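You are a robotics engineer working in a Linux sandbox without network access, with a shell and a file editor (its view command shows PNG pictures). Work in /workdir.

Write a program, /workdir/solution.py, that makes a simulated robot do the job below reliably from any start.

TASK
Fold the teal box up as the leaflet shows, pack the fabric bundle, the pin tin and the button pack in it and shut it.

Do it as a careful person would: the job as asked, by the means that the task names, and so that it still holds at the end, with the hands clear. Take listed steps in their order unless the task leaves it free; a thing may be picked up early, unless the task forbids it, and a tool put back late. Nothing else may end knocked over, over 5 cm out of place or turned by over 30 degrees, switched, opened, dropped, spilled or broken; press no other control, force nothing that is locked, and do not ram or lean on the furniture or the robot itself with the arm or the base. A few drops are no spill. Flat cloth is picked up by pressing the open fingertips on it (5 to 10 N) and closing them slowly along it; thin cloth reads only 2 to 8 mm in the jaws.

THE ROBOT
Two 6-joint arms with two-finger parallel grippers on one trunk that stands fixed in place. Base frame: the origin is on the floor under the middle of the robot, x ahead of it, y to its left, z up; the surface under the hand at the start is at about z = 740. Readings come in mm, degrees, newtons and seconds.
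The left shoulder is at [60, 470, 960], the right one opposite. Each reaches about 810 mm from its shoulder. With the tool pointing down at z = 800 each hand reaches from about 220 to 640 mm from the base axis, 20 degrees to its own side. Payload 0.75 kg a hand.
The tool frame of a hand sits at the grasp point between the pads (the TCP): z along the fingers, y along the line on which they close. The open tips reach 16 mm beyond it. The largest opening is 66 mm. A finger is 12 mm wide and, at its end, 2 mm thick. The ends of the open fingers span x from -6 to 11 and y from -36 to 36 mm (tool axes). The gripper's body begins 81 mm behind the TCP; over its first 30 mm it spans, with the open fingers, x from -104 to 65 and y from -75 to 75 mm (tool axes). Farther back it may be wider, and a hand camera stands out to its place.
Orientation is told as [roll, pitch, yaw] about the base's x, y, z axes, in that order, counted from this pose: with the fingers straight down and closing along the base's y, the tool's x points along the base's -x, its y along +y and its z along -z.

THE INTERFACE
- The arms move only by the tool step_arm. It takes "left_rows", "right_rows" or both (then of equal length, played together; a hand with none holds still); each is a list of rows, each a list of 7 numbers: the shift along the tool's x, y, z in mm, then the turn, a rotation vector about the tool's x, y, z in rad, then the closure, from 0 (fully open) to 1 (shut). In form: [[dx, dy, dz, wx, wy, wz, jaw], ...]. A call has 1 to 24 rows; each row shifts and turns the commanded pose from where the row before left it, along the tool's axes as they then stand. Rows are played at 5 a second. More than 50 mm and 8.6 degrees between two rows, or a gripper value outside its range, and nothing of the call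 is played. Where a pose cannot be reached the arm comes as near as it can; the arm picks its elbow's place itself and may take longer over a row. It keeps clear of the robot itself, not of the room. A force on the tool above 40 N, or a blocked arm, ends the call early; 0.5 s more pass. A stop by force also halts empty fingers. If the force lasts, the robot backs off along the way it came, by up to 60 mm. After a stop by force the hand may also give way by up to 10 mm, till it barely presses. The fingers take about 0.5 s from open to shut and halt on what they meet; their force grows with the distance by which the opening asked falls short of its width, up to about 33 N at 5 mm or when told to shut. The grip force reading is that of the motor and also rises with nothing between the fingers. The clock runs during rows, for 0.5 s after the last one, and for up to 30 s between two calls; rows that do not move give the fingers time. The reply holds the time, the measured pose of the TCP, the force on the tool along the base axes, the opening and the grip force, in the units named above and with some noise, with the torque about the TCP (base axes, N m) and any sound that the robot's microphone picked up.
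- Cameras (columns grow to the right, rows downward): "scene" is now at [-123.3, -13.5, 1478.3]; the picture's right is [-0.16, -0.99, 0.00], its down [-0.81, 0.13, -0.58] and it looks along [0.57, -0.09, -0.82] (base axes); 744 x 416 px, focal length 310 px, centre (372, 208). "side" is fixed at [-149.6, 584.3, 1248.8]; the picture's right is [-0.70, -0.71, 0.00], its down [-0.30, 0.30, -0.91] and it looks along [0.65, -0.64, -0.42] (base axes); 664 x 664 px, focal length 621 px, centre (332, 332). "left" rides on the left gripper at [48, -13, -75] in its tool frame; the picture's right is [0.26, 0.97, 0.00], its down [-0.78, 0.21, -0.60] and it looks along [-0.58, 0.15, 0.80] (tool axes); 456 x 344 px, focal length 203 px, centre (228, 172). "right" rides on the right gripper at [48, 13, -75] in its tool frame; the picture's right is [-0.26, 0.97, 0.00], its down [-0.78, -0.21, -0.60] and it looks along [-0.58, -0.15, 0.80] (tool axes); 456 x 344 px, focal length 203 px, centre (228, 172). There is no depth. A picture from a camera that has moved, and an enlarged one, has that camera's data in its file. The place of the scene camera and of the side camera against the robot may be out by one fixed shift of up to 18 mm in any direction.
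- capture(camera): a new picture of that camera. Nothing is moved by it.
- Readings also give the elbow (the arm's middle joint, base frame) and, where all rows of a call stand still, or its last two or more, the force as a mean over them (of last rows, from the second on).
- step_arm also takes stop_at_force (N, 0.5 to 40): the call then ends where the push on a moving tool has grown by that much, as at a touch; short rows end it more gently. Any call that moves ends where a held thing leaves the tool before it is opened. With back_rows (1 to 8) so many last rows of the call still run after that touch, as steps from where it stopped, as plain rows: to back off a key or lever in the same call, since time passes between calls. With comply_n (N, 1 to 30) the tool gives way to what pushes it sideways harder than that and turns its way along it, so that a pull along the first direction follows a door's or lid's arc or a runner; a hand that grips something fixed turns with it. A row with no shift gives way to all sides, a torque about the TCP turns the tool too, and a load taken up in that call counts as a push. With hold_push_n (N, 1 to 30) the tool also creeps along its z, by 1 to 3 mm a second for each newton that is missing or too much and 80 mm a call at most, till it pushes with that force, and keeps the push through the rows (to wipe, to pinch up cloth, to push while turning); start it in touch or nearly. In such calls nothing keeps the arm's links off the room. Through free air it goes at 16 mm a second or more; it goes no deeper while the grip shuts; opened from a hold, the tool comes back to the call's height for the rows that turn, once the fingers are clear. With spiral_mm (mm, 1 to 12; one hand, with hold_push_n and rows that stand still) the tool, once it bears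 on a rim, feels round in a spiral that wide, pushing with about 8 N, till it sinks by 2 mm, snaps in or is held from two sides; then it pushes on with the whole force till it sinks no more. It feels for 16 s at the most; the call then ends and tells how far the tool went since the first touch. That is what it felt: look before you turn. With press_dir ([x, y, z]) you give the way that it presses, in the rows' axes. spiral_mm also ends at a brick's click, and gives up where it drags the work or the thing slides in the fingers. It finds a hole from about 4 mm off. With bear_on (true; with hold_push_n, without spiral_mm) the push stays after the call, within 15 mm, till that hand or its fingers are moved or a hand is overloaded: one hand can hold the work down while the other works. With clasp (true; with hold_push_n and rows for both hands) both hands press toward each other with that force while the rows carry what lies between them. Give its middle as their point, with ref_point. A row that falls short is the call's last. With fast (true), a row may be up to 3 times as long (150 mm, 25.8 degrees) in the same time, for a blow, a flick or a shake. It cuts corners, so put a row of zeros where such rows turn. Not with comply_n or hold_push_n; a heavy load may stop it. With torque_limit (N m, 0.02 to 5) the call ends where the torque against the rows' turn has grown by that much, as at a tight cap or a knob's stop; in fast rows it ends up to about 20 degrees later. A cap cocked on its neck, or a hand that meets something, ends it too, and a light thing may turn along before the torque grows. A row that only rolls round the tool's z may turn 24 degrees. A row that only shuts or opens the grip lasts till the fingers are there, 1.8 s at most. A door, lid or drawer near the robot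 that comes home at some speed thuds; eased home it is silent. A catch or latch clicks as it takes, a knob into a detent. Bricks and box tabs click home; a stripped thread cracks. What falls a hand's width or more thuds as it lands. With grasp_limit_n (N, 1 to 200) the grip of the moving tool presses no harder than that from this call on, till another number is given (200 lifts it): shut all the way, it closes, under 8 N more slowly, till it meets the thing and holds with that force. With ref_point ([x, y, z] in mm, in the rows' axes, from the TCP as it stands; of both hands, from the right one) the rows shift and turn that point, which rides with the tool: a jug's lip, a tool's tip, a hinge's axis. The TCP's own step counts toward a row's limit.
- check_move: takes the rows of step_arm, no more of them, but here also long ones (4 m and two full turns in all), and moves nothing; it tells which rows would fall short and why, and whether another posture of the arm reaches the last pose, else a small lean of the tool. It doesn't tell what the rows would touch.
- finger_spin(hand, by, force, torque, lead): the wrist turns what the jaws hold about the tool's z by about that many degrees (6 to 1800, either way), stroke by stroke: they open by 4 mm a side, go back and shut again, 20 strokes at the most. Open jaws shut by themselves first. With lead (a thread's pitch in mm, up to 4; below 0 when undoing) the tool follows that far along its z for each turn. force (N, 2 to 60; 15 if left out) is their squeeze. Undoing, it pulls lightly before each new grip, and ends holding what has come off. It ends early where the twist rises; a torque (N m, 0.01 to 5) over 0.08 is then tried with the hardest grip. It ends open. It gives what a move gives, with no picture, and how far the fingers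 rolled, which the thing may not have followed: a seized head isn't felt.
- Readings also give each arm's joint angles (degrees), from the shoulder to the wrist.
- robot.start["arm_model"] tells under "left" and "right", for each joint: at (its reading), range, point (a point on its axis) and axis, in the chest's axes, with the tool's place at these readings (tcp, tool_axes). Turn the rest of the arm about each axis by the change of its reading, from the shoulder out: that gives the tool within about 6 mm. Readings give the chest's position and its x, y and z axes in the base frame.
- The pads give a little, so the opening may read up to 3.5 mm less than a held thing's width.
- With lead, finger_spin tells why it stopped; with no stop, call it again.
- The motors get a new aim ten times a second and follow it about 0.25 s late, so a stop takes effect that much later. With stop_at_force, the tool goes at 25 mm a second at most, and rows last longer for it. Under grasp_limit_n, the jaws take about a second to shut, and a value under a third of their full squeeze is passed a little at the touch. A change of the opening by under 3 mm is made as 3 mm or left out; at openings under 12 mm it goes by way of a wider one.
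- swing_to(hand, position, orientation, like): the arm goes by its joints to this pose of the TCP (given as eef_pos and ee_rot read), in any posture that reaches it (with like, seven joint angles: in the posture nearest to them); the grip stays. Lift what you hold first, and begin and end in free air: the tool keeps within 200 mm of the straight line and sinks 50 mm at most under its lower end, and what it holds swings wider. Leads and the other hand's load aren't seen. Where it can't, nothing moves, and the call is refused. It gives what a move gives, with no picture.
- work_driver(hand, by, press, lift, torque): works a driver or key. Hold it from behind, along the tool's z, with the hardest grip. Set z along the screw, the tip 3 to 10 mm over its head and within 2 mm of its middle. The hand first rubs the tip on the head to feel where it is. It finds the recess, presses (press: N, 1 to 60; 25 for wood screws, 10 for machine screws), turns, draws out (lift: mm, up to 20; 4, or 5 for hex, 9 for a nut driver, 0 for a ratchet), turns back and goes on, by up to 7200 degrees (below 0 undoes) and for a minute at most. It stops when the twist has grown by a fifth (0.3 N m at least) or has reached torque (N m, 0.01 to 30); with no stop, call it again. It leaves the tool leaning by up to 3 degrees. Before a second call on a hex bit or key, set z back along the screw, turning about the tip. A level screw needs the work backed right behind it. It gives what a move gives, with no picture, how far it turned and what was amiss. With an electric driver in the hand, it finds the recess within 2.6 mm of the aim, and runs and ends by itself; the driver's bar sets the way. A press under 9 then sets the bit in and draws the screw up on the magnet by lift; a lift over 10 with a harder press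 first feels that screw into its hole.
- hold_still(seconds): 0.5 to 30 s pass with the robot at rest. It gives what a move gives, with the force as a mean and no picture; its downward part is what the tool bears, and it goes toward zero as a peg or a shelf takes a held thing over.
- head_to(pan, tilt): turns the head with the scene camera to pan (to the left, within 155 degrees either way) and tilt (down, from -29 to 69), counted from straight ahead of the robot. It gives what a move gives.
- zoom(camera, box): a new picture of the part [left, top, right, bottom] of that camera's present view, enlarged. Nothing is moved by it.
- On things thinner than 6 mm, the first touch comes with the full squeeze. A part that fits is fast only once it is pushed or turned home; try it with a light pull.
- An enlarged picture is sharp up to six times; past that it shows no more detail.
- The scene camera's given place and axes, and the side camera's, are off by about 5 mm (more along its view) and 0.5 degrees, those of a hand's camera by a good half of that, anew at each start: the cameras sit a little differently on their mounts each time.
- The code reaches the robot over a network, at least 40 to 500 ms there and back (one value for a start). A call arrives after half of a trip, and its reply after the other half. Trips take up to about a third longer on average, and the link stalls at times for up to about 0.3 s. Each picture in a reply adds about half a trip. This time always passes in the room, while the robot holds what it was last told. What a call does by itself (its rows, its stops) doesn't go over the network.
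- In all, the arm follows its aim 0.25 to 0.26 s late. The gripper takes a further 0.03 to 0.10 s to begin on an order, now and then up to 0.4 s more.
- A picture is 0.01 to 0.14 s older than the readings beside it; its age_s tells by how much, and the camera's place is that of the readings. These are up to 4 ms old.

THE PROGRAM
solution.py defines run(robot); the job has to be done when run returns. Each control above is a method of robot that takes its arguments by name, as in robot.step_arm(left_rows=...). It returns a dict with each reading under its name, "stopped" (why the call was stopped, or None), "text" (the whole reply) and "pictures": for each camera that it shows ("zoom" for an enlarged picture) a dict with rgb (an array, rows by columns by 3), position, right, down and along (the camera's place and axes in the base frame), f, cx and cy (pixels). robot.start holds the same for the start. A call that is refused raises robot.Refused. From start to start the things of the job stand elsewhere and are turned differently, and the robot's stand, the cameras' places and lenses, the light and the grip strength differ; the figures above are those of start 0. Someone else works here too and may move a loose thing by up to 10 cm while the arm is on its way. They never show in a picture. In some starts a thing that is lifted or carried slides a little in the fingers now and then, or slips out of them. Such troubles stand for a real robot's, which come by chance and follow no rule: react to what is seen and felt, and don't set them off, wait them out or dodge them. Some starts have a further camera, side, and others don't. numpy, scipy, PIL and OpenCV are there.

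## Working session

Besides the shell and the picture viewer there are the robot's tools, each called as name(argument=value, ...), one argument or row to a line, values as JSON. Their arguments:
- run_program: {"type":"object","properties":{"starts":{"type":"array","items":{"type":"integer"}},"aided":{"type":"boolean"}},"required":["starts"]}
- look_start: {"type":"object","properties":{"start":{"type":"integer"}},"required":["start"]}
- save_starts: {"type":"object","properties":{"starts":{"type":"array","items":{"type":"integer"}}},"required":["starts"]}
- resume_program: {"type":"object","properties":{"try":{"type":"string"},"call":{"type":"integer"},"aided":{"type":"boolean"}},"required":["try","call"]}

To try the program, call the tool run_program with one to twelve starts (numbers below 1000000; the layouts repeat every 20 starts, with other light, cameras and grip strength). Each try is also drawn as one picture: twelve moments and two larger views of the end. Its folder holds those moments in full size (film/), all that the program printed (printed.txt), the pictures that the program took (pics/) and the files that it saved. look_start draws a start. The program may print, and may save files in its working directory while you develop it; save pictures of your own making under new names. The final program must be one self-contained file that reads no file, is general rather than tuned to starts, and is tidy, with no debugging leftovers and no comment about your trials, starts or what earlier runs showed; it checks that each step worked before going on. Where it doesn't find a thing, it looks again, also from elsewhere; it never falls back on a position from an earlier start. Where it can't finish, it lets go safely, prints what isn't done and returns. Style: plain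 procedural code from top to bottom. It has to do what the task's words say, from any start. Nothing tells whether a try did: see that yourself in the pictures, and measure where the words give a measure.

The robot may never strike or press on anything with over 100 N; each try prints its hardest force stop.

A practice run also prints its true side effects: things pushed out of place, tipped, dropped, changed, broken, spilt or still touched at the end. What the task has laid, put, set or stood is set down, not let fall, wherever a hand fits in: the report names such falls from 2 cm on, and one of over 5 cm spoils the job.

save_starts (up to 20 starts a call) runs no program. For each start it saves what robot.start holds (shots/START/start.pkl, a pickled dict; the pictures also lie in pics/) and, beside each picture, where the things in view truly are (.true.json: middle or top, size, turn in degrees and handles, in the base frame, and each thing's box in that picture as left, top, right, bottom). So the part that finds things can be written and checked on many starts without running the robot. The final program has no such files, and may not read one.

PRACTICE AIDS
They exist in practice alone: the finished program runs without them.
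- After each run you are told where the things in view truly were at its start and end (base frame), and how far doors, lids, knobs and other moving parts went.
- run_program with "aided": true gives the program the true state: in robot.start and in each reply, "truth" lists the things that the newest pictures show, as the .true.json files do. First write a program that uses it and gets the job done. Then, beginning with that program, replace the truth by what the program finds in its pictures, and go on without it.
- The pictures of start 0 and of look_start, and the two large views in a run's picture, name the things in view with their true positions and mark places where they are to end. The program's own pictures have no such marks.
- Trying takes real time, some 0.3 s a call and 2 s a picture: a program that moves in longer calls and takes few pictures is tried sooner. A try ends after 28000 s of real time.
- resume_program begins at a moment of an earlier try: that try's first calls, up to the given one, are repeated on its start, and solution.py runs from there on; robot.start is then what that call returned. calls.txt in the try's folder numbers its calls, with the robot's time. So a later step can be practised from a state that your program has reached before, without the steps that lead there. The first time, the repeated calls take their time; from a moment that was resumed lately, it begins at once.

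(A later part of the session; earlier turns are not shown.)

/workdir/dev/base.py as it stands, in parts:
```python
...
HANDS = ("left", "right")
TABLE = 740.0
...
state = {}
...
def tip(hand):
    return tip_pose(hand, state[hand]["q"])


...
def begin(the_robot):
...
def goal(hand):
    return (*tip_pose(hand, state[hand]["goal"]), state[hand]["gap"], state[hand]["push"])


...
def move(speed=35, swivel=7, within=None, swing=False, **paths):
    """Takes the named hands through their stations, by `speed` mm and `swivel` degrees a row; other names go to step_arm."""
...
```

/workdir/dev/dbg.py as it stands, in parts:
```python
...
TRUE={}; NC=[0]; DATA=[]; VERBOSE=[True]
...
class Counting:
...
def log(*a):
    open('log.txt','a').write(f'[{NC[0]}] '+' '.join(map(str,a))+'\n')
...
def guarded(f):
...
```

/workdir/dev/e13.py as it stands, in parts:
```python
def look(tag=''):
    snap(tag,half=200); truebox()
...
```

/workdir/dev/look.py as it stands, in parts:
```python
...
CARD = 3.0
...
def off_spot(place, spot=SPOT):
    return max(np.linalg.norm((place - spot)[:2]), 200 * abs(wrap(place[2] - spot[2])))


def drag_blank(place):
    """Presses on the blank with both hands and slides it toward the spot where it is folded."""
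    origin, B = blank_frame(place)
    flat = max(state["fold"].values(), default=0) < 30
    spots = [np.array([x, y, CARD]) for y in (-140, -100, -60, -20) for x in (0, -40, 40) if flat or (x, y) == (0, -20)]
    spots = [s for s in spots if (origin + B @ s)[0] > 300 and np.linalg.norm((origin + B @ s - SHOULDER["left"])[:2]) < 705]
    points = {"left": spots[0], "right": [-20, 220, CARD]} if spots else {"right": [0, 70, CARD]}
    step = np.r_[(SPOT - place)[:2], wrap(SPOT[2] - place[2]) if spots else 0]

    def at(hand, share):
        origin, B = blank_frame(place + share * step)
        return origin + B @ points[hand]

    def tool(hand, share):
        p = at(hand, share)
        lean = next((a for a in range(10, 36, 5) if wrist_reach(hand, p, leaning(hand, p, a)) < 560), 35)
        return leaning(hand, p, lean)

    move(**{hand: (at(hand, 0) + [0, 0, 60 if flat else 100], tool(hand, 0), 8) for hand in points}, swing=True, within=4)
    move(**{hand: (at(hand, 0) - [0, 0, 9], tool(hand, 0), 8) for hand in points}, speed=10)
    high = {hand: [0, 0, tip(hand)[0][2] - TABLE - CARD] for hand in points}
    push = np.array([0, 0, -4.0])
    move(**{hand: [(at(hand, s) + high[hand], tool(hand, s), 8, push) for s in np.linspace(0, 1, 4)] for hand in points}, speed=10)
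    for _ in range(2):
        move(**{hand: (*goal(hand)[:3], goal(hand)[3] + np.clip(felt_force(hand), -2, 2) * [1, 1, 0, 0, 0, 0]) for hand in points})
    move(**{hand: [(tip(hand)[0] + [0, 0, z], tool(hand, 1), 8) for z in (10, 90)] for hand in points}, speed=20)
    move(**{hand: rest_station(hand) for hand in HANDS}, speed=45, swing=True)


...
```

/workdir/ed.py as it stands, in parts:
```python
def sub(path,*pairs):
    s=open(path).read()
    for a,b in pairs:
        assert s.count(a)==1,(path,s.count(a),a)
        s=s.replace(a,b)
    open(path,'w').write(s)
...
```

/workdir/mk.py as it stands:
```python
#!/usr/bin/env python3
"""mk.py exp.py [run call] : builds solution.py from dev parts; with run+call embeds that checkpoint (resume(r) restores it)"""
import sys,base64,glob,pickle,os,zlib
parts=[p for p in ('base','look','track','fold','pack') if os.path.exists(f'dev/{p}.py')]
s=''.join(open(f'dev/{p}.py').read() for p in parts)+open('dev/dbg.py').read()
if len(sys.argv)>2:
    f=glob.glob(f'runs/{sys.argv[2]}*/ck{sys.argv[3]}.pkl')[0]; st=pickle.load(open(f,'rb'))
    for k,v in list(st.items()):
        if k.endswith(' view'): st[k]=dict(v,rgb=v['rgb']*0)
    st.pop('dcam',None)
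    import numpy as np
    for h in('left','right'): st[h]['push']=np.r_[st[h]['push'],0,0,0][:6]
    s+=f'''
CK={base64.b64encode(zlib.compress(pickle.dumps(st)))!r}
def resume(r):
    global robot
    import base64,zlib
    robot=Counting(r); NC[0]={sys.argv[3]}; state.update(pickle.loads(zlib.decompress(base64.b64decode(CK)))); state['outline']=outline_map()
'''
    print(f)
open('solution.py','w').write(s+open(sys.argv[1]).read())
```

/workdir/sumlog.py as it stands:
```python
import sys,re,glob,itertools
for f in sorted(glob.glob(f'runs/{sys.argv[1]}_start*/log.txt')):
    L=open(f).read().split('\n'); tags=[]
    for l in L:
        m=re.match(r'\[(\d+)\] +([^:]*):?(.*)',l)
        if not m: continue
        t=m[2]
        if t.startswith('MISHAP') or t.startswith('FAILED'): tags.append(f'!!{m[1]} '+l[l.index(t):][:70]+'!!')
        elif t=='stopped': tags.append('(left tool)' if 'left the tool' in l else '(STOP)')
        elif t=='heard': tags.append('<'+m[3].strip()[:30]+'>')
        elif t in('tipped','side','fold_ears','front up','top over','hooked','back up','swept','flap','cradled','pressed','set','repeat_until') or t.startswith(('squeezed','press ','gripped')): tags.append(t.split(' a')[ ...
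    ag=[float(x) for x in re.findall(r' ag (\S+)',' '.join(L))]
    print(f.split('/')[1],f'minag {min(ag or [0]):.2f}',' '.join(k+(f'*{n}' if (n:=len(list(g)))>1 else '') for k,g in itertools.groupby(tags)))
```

View /workdir/runs/073_start70/film.png

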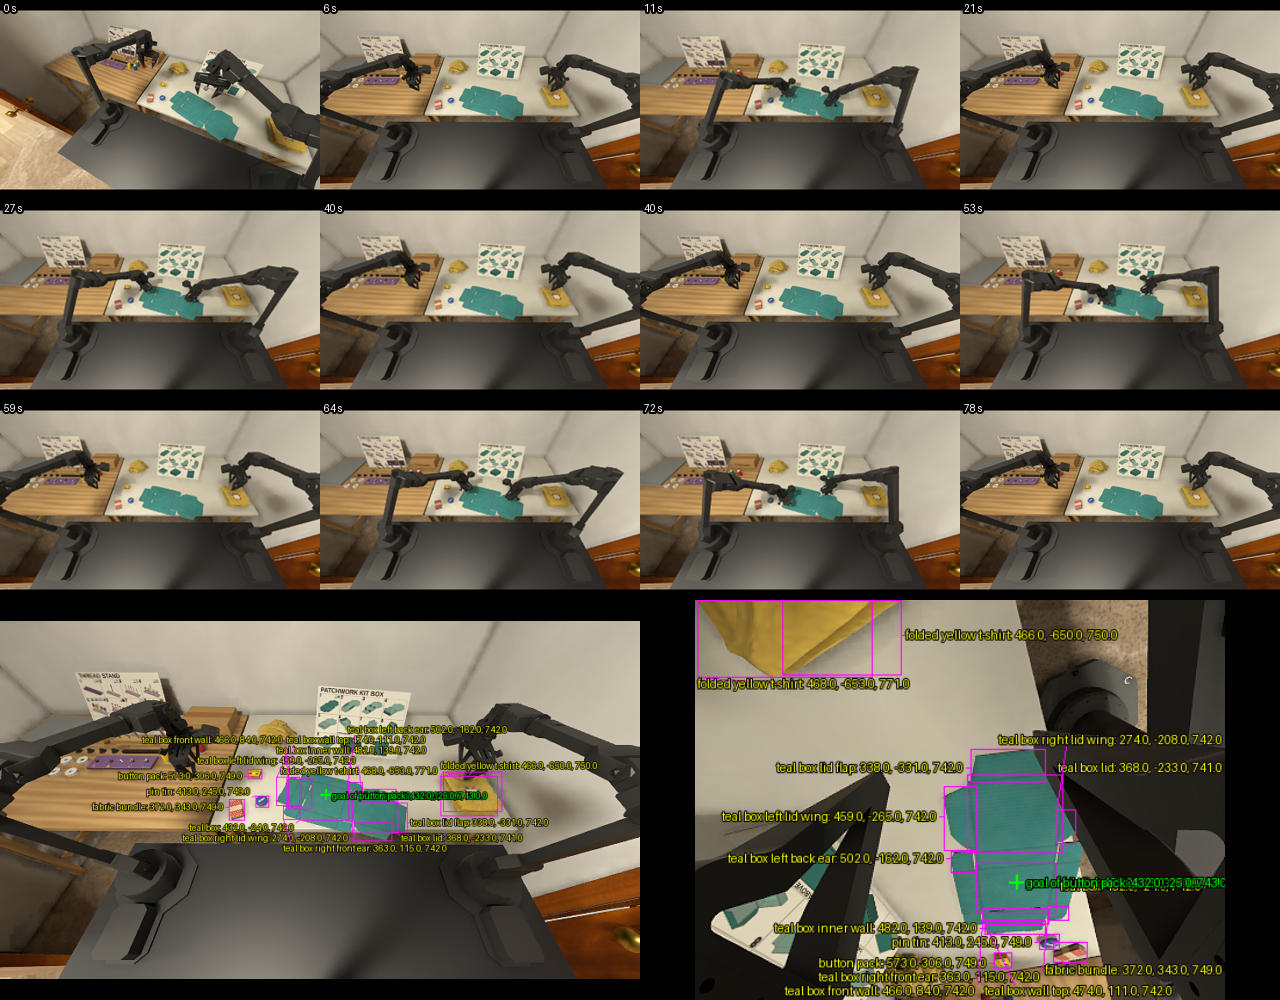

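```bash
cd /workdir && sed -n 330,700p dev/fold.py
```

```text
            move(left=[pushing(station, 0, 0, -3)] * 2, grasp_limit_n=6)
            return
    raise Trouble("the inner wall doesn't come upright")


def press_tabs_home():
    state["holder"] = "left"
    let_go("right")
    park("right")
    locate("front", "top", "inner", "near side", "far side", expect={"front": 90, "top": 75, "inner": 103, "near side": 90, "far side": 89})
    top = (on_box(62, SANDWICH + 1, 54), tool_on_box(22, 16, (1, 0, 0)), 2)
    move(right=(on_box(85, 30, 110), *top[1:]), swing=True)
    come_over(12, 1, 95, right=top)
    clicks = state["clicks"]
    for most in (22, 27, 27):
        move(right=[top] + [pushing(top, 0, 0, -force) for force in (8, *np.linspace(12, most, 6), most, most, most, 10, 0)], speed=3)
        debug(f"press {most}")
        if state["clicks"] >= clicks + 2:
            break
    park("right", height=100)
    let_go("left", 40)
    park("left")
    locate("front", "top", "inner", "near side", "far side", expect=LATCHED)


def latched():
    """Unless the tabs hold it, the front wall springs back."""
    return folded("front") > 84 and folded("top") + folded("inner") > 140


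def close_front():
    repeat_until(lambda: folded("front") > 20, raise_front, "the front wall can't be raised")
    repeat_until(latched, lambda: (roll_over(), press_tabs_home()), "the front wall isn't latched", 4)
    state["fold"].update(LATCHED)
    state["loose"] = [name for name in CREASES if name not in LATCHED]


# ---------------------------------------------------------------- back wall, wings and flap

def on_lid(x, length, above=0, back=None, lid=None):
    """A point `length` from the lid's crease and `above` its middle plane, on the side that ends up inside."""
    angles = {"back": folded("back") if back is None else back, "lid": folded("lid") if lid is None else lid}
    return on_box(*on_panel("lid", angles, (x, LID_HINGE + length, CARD / 2 + above)))


def tool_on_lid(rise, skew=0, roll=0):
    """Tool axes that point down along a panel rising by `rise` and close across its faces."""
    up, face = along_box(0, cosd(rise), sind(rise)), along_box(0, -sind(rise), cosd(rise))
    return turn(up * np.radians(roll)) @ axes(-cosd(skew) * up - sind(skew) * along_box(1, 0, 0), face)


def locate_lid(*more, expect={}):
    locate("back", "lid", "flap", "near back ear", "far back ear", *more, expect=expect)


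def front_wall_station(box, gap=0, tilt=0):
    """The left fingers round the finished front wall of a box, tipped by `tilt` about its front edge."""
    origin, B = box
    T, edge = rx(np.radians(tilt)), np.array([0, -88.0, 0])
    return origin + B @ (edge + T @ ([0, SANDWICH, 14] - edge)), B @ T @ axes([0, 0, -1], (0, -1, 0)), gap


def pinch_front_wall():
    """Takes the tray by its front wall and slides it to where the lid is folded."""
    if not at_rest("left"):
        park("left")
    state["holder"] = "left"
    come_over(60, left=front_wall_station(state["box"], 40))
    move(left=[front_wall_station(state["box"], 40), front_wall_station(state["box"], 22)], speed=12, within=1)
    move(left=[front_wall_station(state["box"])] * 4, grasp_limit_n=20)
    if not 4 < state["reply"]["left_width"] < 18:
        raise Trouble("the front wall isn't between the fingers")
    move(left=front_wall_station(blank_frame(LID_SPOT)), speed=8, swivel=3, within=1.5)
    note_box(LID_SPOT)


def keep_tray_at_spot():
    """Slides the open tray back by its front wall, if it has strayed."""
    if off_spot(box_place(), LID_SPOT) > 30 and folded("back") + folded("lid") < 100:
        pinch_front_wall()
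        let_go("left")
        park("left")
        locate_lid()


def tip_tray():
    pinch_front_wall()
    move(left=front_wall_station(state["box"], tilt=18), speed=4, swivel=4, within=1.5)


def lift_lid():
    """Tips the tray so that the lid leaves the table, and sets it down again with a finger under the lid."""
    def hook(y, z):
        return finger_at(on_box(0, y, z), tool_on_box(0, 48, (0, -1, 0)), 60, along_box(0, 1, 0))

    tip_tray()
    debug("tilted")
    move(right=hook(385, 70), swing=True)
    move(right=[hook(372, 10), hook(318, 10), hook(315, 50)], speed=10)
    move(left=pushing(front_wall_station(state["box"]), 0, 0, -10), speed=4)
    debug("down")
    move(right=[hook(300, 90), hook(268, 118), hook(236, 137)], speed=10)
    wait(2)
    debug("hooked")
    move(right=[hook(272, 112), hook(305, 85), hook(330, 45), hook(385, 45)], speed=15)
    let_go("left")
    park(*HANDS)
    locate_lid(expect={"back": 8, "lid": 18})


def pin_tray():
    if not at_rest("left"):
        return
    keep_tray_at_spot()
    pin = pin_station("left", 0, 35, 0, -32, OPENING)
    come_over(8, 2, left=pin)
    hold_down("left", pin, 20)


def reach_for_lid(station):
    """Brings the right hand to a station beyond the lid's end by a way that stays behind the lid."""
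    move(right=shifted(station, 0, 40, 40), swing=True)
    move(right=station, within=3)


def leave_lid():
    p, R = tip("right")
    move(right=(p + along_box(0, 30, 30), R, state["right"]["gap"]))
    move(right=rest_station("right"), swing=True, speed=45)


def raise_back():
    """Pinches the lid and pulls it up taut, which folds the back wall rather than the lid's weaker crease."""
    pin_tray()
    back, lid = folded("back"), folded("lid")

    def grip(back, lid, gap=0, pull=0, length=150):
        station = on_lid(0, length, 0, back, lid), tool_on_lid(max(back + lid, 24), 16), gap
        return pushing(station, 0, pull * cosd(back + lid), pull * sind(back + lid))

    reach_for_lid(grip(back, lid, 56, length=228))
    move(right=[grip(back, lid, 50), grip(back, lid, 14)], speed=15, within=2)
    move(right=[grip(back, lid)] * 3, grasp_limit_n=200)
    move(right=[grip(b, 12, pull=4) for b in np.linspace(back + 15, 91, 4)], speed=10)
    debug("back up")
    wait(4)
    move(right=[grip(70, 15), grip(48, 18), grip(48, 18, 50), grip(42, 18, 50)], speed=12)
    move(right=grip(42, 18, 56, length=228), speed=20)
    leave_lid()
    locate_lid(expect={"back": 38, "lid": 15})


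def lid_up():
    return folded("back") > 22 and folded("back") + folded("lid") > 32


def raise_lid():
    """Raises the back wall with the lid, and again whenever they have been pushed down."""
    if not lid_up() and folded("flap") < 45:
        repeat_until(lambda: folded("back") + folded("lid") > 16, lift_lid, "the lid can't be lifted off the table")
        repeat_until(lid_up, raise_back, "the back wall can't be raised")


def wing_of(side):
    return SIDES[side] + " wing"


def pinch_panel(name, station):
    move(right=[station] * 4, grasp_limit_n=8)
    if state["reply"]["right_width"] < 1:
        raise Trouble(f"the {name} isn't between the fingers")


def roll_wing(side):
    """Pinches a wing and turns it about its crease; it lifts the lid a little with it, for a lid that is pushed down stays down."""
    raise_lid()
    pin_tray()
    back, lid, start = folded("back"), folded("lid"), folded(wing_of(side))

    def wing(angle, gap=0, length=126, out=32):
        lift = 2 * (angle > start)
        point = on_lid(side * (WING_HINGE + out * cosd(angle)), length, out * sind(angle), back + lift, lid + lift)
        return point, tool_on_lid(back + lid + 2 * lift, side * 27 * (max(angle, 0) / 132) ** 1.5, -side * angle), gap

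    reach_for_lid(wing(start, 50, 225, 40))
    move(right=[wing(start, 50, 160, 40), wing(start, 30)], speed=25, within=2)
    pinch_panel(wing_of(side), wing(start))
    move(right=[wing(a) for a in np.linspace(start, 132, 6)], speed=6)
    debug("wing rolled")
    wait(5)
    move(right=[wing(108), wing(88), wing(83, 20), wing(78, 20), wing(78, 20, 165), wing(78, 20, 225)], speed=15, grasp_limit_n=200)
    leave_lid()
    locate_lid(wing_of(side), expect={wing_of(side): 72})


def close_wing(side):
    """Lifts the lid a little on one finger and shuts the half-folded wing onto it with the other, like a book."""
    if folded(wing_of(side)) < 74:
        roll_wing(side)
    raise_lid()
    pin_tray()
    back, lid, start = folded("back"), folded("lid"), folded(wing_of(side))
    if start < 50:
        raise Trouble(f"the {wing_of(side)} hasn't turned with the fingers")

    def jaws(rear, roll, skew, gap, lift=0, length=120):
        out, above = rear + rz(np.radians(-roll))[:2, :2] @ [5, gap / 2]
        point = on_lid(side * (WING_HINGE + out), length, above, back + lift / 2, lid + lift / 2)
        return point, tool_on_lid(back + lid + lift, side * skew, side * roll), gap

    def book(angle, gap=0):
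        roll = min(50, 90 - angle / 2)
        out, above = rz(np.radians(angle))[:2, :2] @ [np.interp(angle, [75, 110], [35, 30]), -CARD / 2]
        width = (above + CARD / 2) / cosd(roll)
        return jaws((out - width * sind(roll), -CARD / 2), roll, min(25, 0.8 * roll), max(gap, width), max(7, 48 - back - lid))

    beyond, around = (jaws((-24, -19), 60, 8, OPENING, 0, length) for length in (225, 120))
    reach_for_lid(beyond)
    move(right=around, speed=20, within=2)
    debug("round wing")
    move(right=[book(start, OPENING)] + [book(angle) for angle in np.linspace(start, 161, 6)], speed=5, swivel=4, grasp_limit_n=12)
    debug("swept")
    wait(4)
    move(right=[book(130, 40), book(100, OPENING), around, beyond], speed=15, swivel=4, grasp_limit_n=200)
    leave_lid()
    locate_lid(wing_of(side), expect={wing_of(side): 92})


def fold_flap():
    """Pinches the flap and turns it about its crease, likewise lifting the lid a little."""
    raise_lid()
    pin_tray()
    back, lid, start = folded("back"), folded("lid"), folded("flap")

    def flap(angle, gap=0, out=26):
        lift = 1.5 * (angle > start)
        point = on_lid(0, LID_LENGTH + out * cosd(angle), out * sind(angle), back + lift, lid + lift)
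        return point, tool_on_lid(back + lid + 2 * lift + angle, 15 + 25 * (angle / 120) ** 2), gap

    reach_for_lid(flap(start, 50, 70))
    move(right=flap(start, 30), speed=20, within=2)
    pinch_panel("flap", flap(start))
    move(right=[flap(a) for a in np.linspace(start, 120, 5)], speed=6)
    debug("flap")
    wait(4)
    move(right=[flap(95), flap(78), flap(73, 20), flap(68, 24), flap(68, 24, 70)], speed=15, grasp_limit_n=200)
    move(right=lifted(goal("right"), 40))
    leave_lid()
    locate_lid(expect={"flap": 67})


def prepare_lid():
    raise_lid()
    for side in SIDES:
        repeat_until(lambda: folded(wing_of(side)) > 83, lambda: close_wing(side), f"the {wing_of(side)} doesn't stay folded", 4)
    repeat_until(lambda: folded("flap") > 55, fold_flap, "the flap doesn't stay folded")
    park("left")
    locate_lid()


# ---------------------------------------------------------------- shutting

def behind(point, rise, gap, finger, force=0):
    return pushing(finger_at(point, tool_on_box(0, 90 - rise, (0, -1, 0)), gap, along_box(0, 0, finger)), 0, -force, 0)


def cradle(ajar, force, back_off=0):
    """The lower right finger behind the upright back wall, the upper one on the lid, which is `ajar` degrees open."""
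    rise = np.degrees(np.arccos((1.5 - 1.5 * sind(ajar) + 16.4 * cosd(ajar)) / 64)) - ajar
    return behind(on_box(0, 89 + back_off, 36), rise, 64, -1, force)


def under_lid(back, lid):
    """The right hand's stations from under the lid to where it has pushed the back wall most of the way up."""
    steps = zip(np.linspace(back, 90, 4)[1:3], (66, 58), (20, 22), (44, 64))
    rising = [behind(on_lid(0, length, -2.5, angle, lid + 2), rise, gap, 1, 0.4) for angle, length, rise, gap in steps]
    return [behind(on_lid(0, 75, -14, back, lid), 18, 14, 1)] + rising


def cradle_lid():
    """Pushes the back wall upright and the lid over the tray, while the left fingers keep the tray from sliding.

    To get the right fingers under a lid that has sunk, the left hand first tips the tray."""
    state["holder"] = "left"
    sunken = not lid_up()
    if sunken:
        tip_tray()
    back = max(folded("back"), 32)
    lid = 12 if sunken else max(folded("back") + folded("lid"), 44) - back
    way = under_lid(back, lid) if lid < 30 else [cradle(55, 0, 75)]
    if sunken:
        way[0] = shifted(way[0], 0, 25, 0)
    move(right=shifted(way[0], 0, 130, 60), swing=True)
    move(right=[shifted(way[0], 0, 70, 0), way[0]], within=3)
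    debug("behind")
    if sunken:
        move(left=front_wall_station(state["box"]), speed=4)
        let_go("left")
        park("left")
        debug("down")
    R = tool_on_box(0, -45, (0, -1, 0))
    come_over(0, 3, 95, left=(on_box(0, -105, 44), R, 0))
    move(left=(on_box(0, -90.5, 44), R, 0), speed=10, within=1)
    move(right=way, speed=7)
    debug("risen")
    move(right=[cradle(ajar, 0.8) for ajar in np.linspace(60 if lid < 30 else 50, 28, 4)], speed=6, swivel=3)
    debug("cradled")
    move(right=cradle(28, 0.3), left=[(on_box(0, -120, 70), R, 0), (on_box(0, -135, 130), R, 0)])


def shut_lid():
    """One left finger pushes the flap in; the other leads the lid down, and goes on alone once the flap is behind the wall."""
    def on_flap(ajar, angle, lean, force=0, out=0):
        point = on_panel("flap", {"back": 90, "lid": 90 - ajar, "flap": angle}, (0, LID_HINGE + LID_LENGTH + 22, -out))
        return pushing(finger_at(on_box(*point), tool_on_box(0, -lean, (0, -1, 0)), 38, along_box(0, -1, 0)), 0, force * cosd(20), -force * sind(20))

    keep_tray_at_spot()
    cradle_lid()
    flap = folded("flap")
    move(left=on_flap(31, flap, 30, out=14), within=1.5)
    debug("at flap")
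    move(right=[cradle(28, 0.3), cradle(28, 1.5), cradle(28, 2), cradle(28, 2)],
         left=[on_flap(31, flap, 30), on_flap(31, flap + 7, 30, 1.5), on_flap(30, 90, 25, 2), on_flap(28, 102, 14, 2)], speed=4, swivel=3)
    debug("flap in")
    move(left=[on_flap(22, 102, 15, 2), on_flap(16, 100, 21, 2), on_flap(11, 98, 26, 2)], speed=4, swivel=3)
    debug("lowered")
    move(right=cradle(28, 0.8), left=[on_shut_lid(10, 12, 40), on_shut_lid(10, 10, 62), pushing(on_shut_lid(0, 0, 64), 0, 0, -4)], speed=4, swivel=4)
    debug("pressed")
    move(right=cradle(28, 0, 50))
    park(*HANDS)
    locate("back", "lid", expect={"back": 88, "lid": 92, "flap": 88})


def on_shut_lid(ajar, lean, gap):
    return finger_at(on_lid(0, 130, -CARD / 2, 90, 90 - ajar), tool_on_box(0, -lean, (0, -1, 0)), gap, along_box(0, 1, 0))


def press_lid():
    come_over(0, 2, 120, left=on_shut_lid(25, 20, 0))
    move(left=[on_shut_lid(10, 20, 0), pushing(on_shut_lid(0, 20, 0), 0, 0, -6)], speed=5)
    debug("pressed")
    park("left")
    locate("back", "lid", expect={"back": 88, "lid": 92})


def close_box():
    repeat_until(lambda: folded("back") > 80 and folded("lid") > 70, shut_lid, "the lid doesn't go in")
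    repeat_until(lambda: folded("back") + folded("lid") > 177, press_lid, "the lid isn't quite shut")
    if min(folded(name) for name in ("flap", "near wing", "far wing")) < 60:
        raise Trouble("the flap or a wing sticks out")


def keep_at_spot(within):
    """Slides the box back to where both hands reach it, if it has strayed."""
    for _ in range(3):
        if off_spot(box_place()) < within:
            return
        drag_blank(box_place())
        locate(expect_place=SPOT)
    raise Trouble("the box can't be slid to where both hands reach it")
```

```bash
cd /workdir && cat ed.py && python3 - <<'E'
from ed import *
sub('dev/look.py','''    move(**{hand: (at(hand, 0) - [0, 0, 9], tool(hand, 0), 8) for hand in points}, speed=10)
''','''    sinking = list(points)
    for depth in (9, 15, 21, 27, 33):
        if sinking:
            move(**{hand: (at(hand, 0) - [0, 0, depth], tool(hand, 0), 8) for hand in sinking}, speed=10)
            sinking = [hand for hand in sinking if tip(hand)[0][2] - goal(hand)[0][2] < 5]
            debug(f"drag {depth} " + " ".join(f"{h} {tip(h)[0][2] - TABLE - CARD:.1f}" for h in points))
''')
E
cat > dev/g13.py <<'E'

def debug(tag): log(tag)
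_lfb=look_for_blank
def look_for_blank():
    o=_lfb(); t=TRUE.get('teal box'); log('blank',o[0][:2],round(np.degrees(o[0][2])%360,1),'true',t and t['centre'][:2],t and t['yaw'],'off',round(off_spot(o[0]))); return o
def run(r):
    begin(Counting(r)); guarded(calibrate)
    log('scene',state['scene'][:3],[ (h,np.degrees(state[h]['offset']),state[h]['shift']) for h in HANDS])
E
python3 mk.py dev/g13.py; python3 sumlog.py 073 | cut -c1-400
```

```text
def sub(path,*pairs):
    s=open(path).read()
    for a,b in pairs:
        assert s.count(a)==1,(path,s.count(a),a)
        s=s.replace(a,b)
    open(path,'w').write(s)
def cut(path,start,end,new):
    s=open(path).read(); i=s.index(start); j=s.index(end,i) if end else len(s)
    open(path,'w').write(s[:i]+new+s[j:])
073_start100 minag 0.91 tipped*2 side*2 fold_ears*2 front up top over squeezed 18 <click, click> press 22 hooked back up (left tool) swept*2 flap gripped set gripped set gripped set cradled pressed
073_start101 minag 0.92 tipped*2 side*2 fold_ears*2 front up top over squeezed 18 <click, click> press 22 hooked back up (left tool)*2 swept (left tool) swept flap gripped set gripped set gripped set gripped set cradled pressed
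073_start102 minag 0.91 tipped*2 side*2 fold_ears*2 front up top over squeezed 18 <click, click> press 22 hooked back up swept*2 flap gripped set gripped set !!515 MISHAP the button pack is no longer under the fingers: [('fab', [396, !! repeat_until gripped set cradled pressed
073_start103 minag 0.90 tipped*2 side*2 fold_ears*2 front up top over (left tool) squeezed 18 press 22 (STOP) <click, click> !!267 MISHAP stopped in row 14 (right hand): the force on the tool passed it!! repeat_until hooked back up (left tool) swept !!381 MISHAP the far wing hasn't turned with the fingers: box [401, 22, 741]!! repeat_until swept flap gripped set gripped set gripped set cradled pre
073_start104 minag 0.92 tipped*2 side*2 fold_ears*2 front up top over (left tool) squeezed 18 <click, click> press 22 hooked*2 back up swept*2 flap gripped set gripped set gripped set cradled pressed
073_start105 minag 0.91 tipped*3 side*2 fold_ears*2 front up top over squeezed 18 <click, click> press 22 hooked back up (left tool) swept*2 flap !!469 MISHAP the fabric bundle is no longer under the fingers: [('fab', [293!! repeat_until gripped set gripped set gripped set cradled pressed
073_start106 minag 0.91 tipped*2 side*2 fold_ears*2 front up top over squeezed 18 <click, click> press 22 hooked back up (left tool) swept (left tool)*2 swept flap gripped set gripped set gripped set cradled pressed
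073_start70 minag 0.00 !!50 FAILED Trouble("the flat box can't be slid to where both hands reach i!!
073_start75 minag 0.91 tipped*2 side*2 fold_ears*2 front up top over squeezed 18 <click, click> press 22 hooked back up (left tool) swept*2 flap gripped set !!495 MISHAP the pin tin is no longer under the fingers: [('fab', [401, -5, !! repeat_until gripped set gripped set cradled pressed
073_start77 minag 0.92 tipped*2 side*2 fold_ears*2 front up top over (left tool) squeezed 18 <click, click> press 22 hooked back up swept*2 flap gripped set gripped set gripped set cradled pressedTraceback (most recent call last):
  File "<stdin>", line 2, in <module>
  File "/workdir/ed.py", line 3, in sub
    for a,b in pairs:
        ^^^
ValueError: too many values to unpack (expected 2)
```

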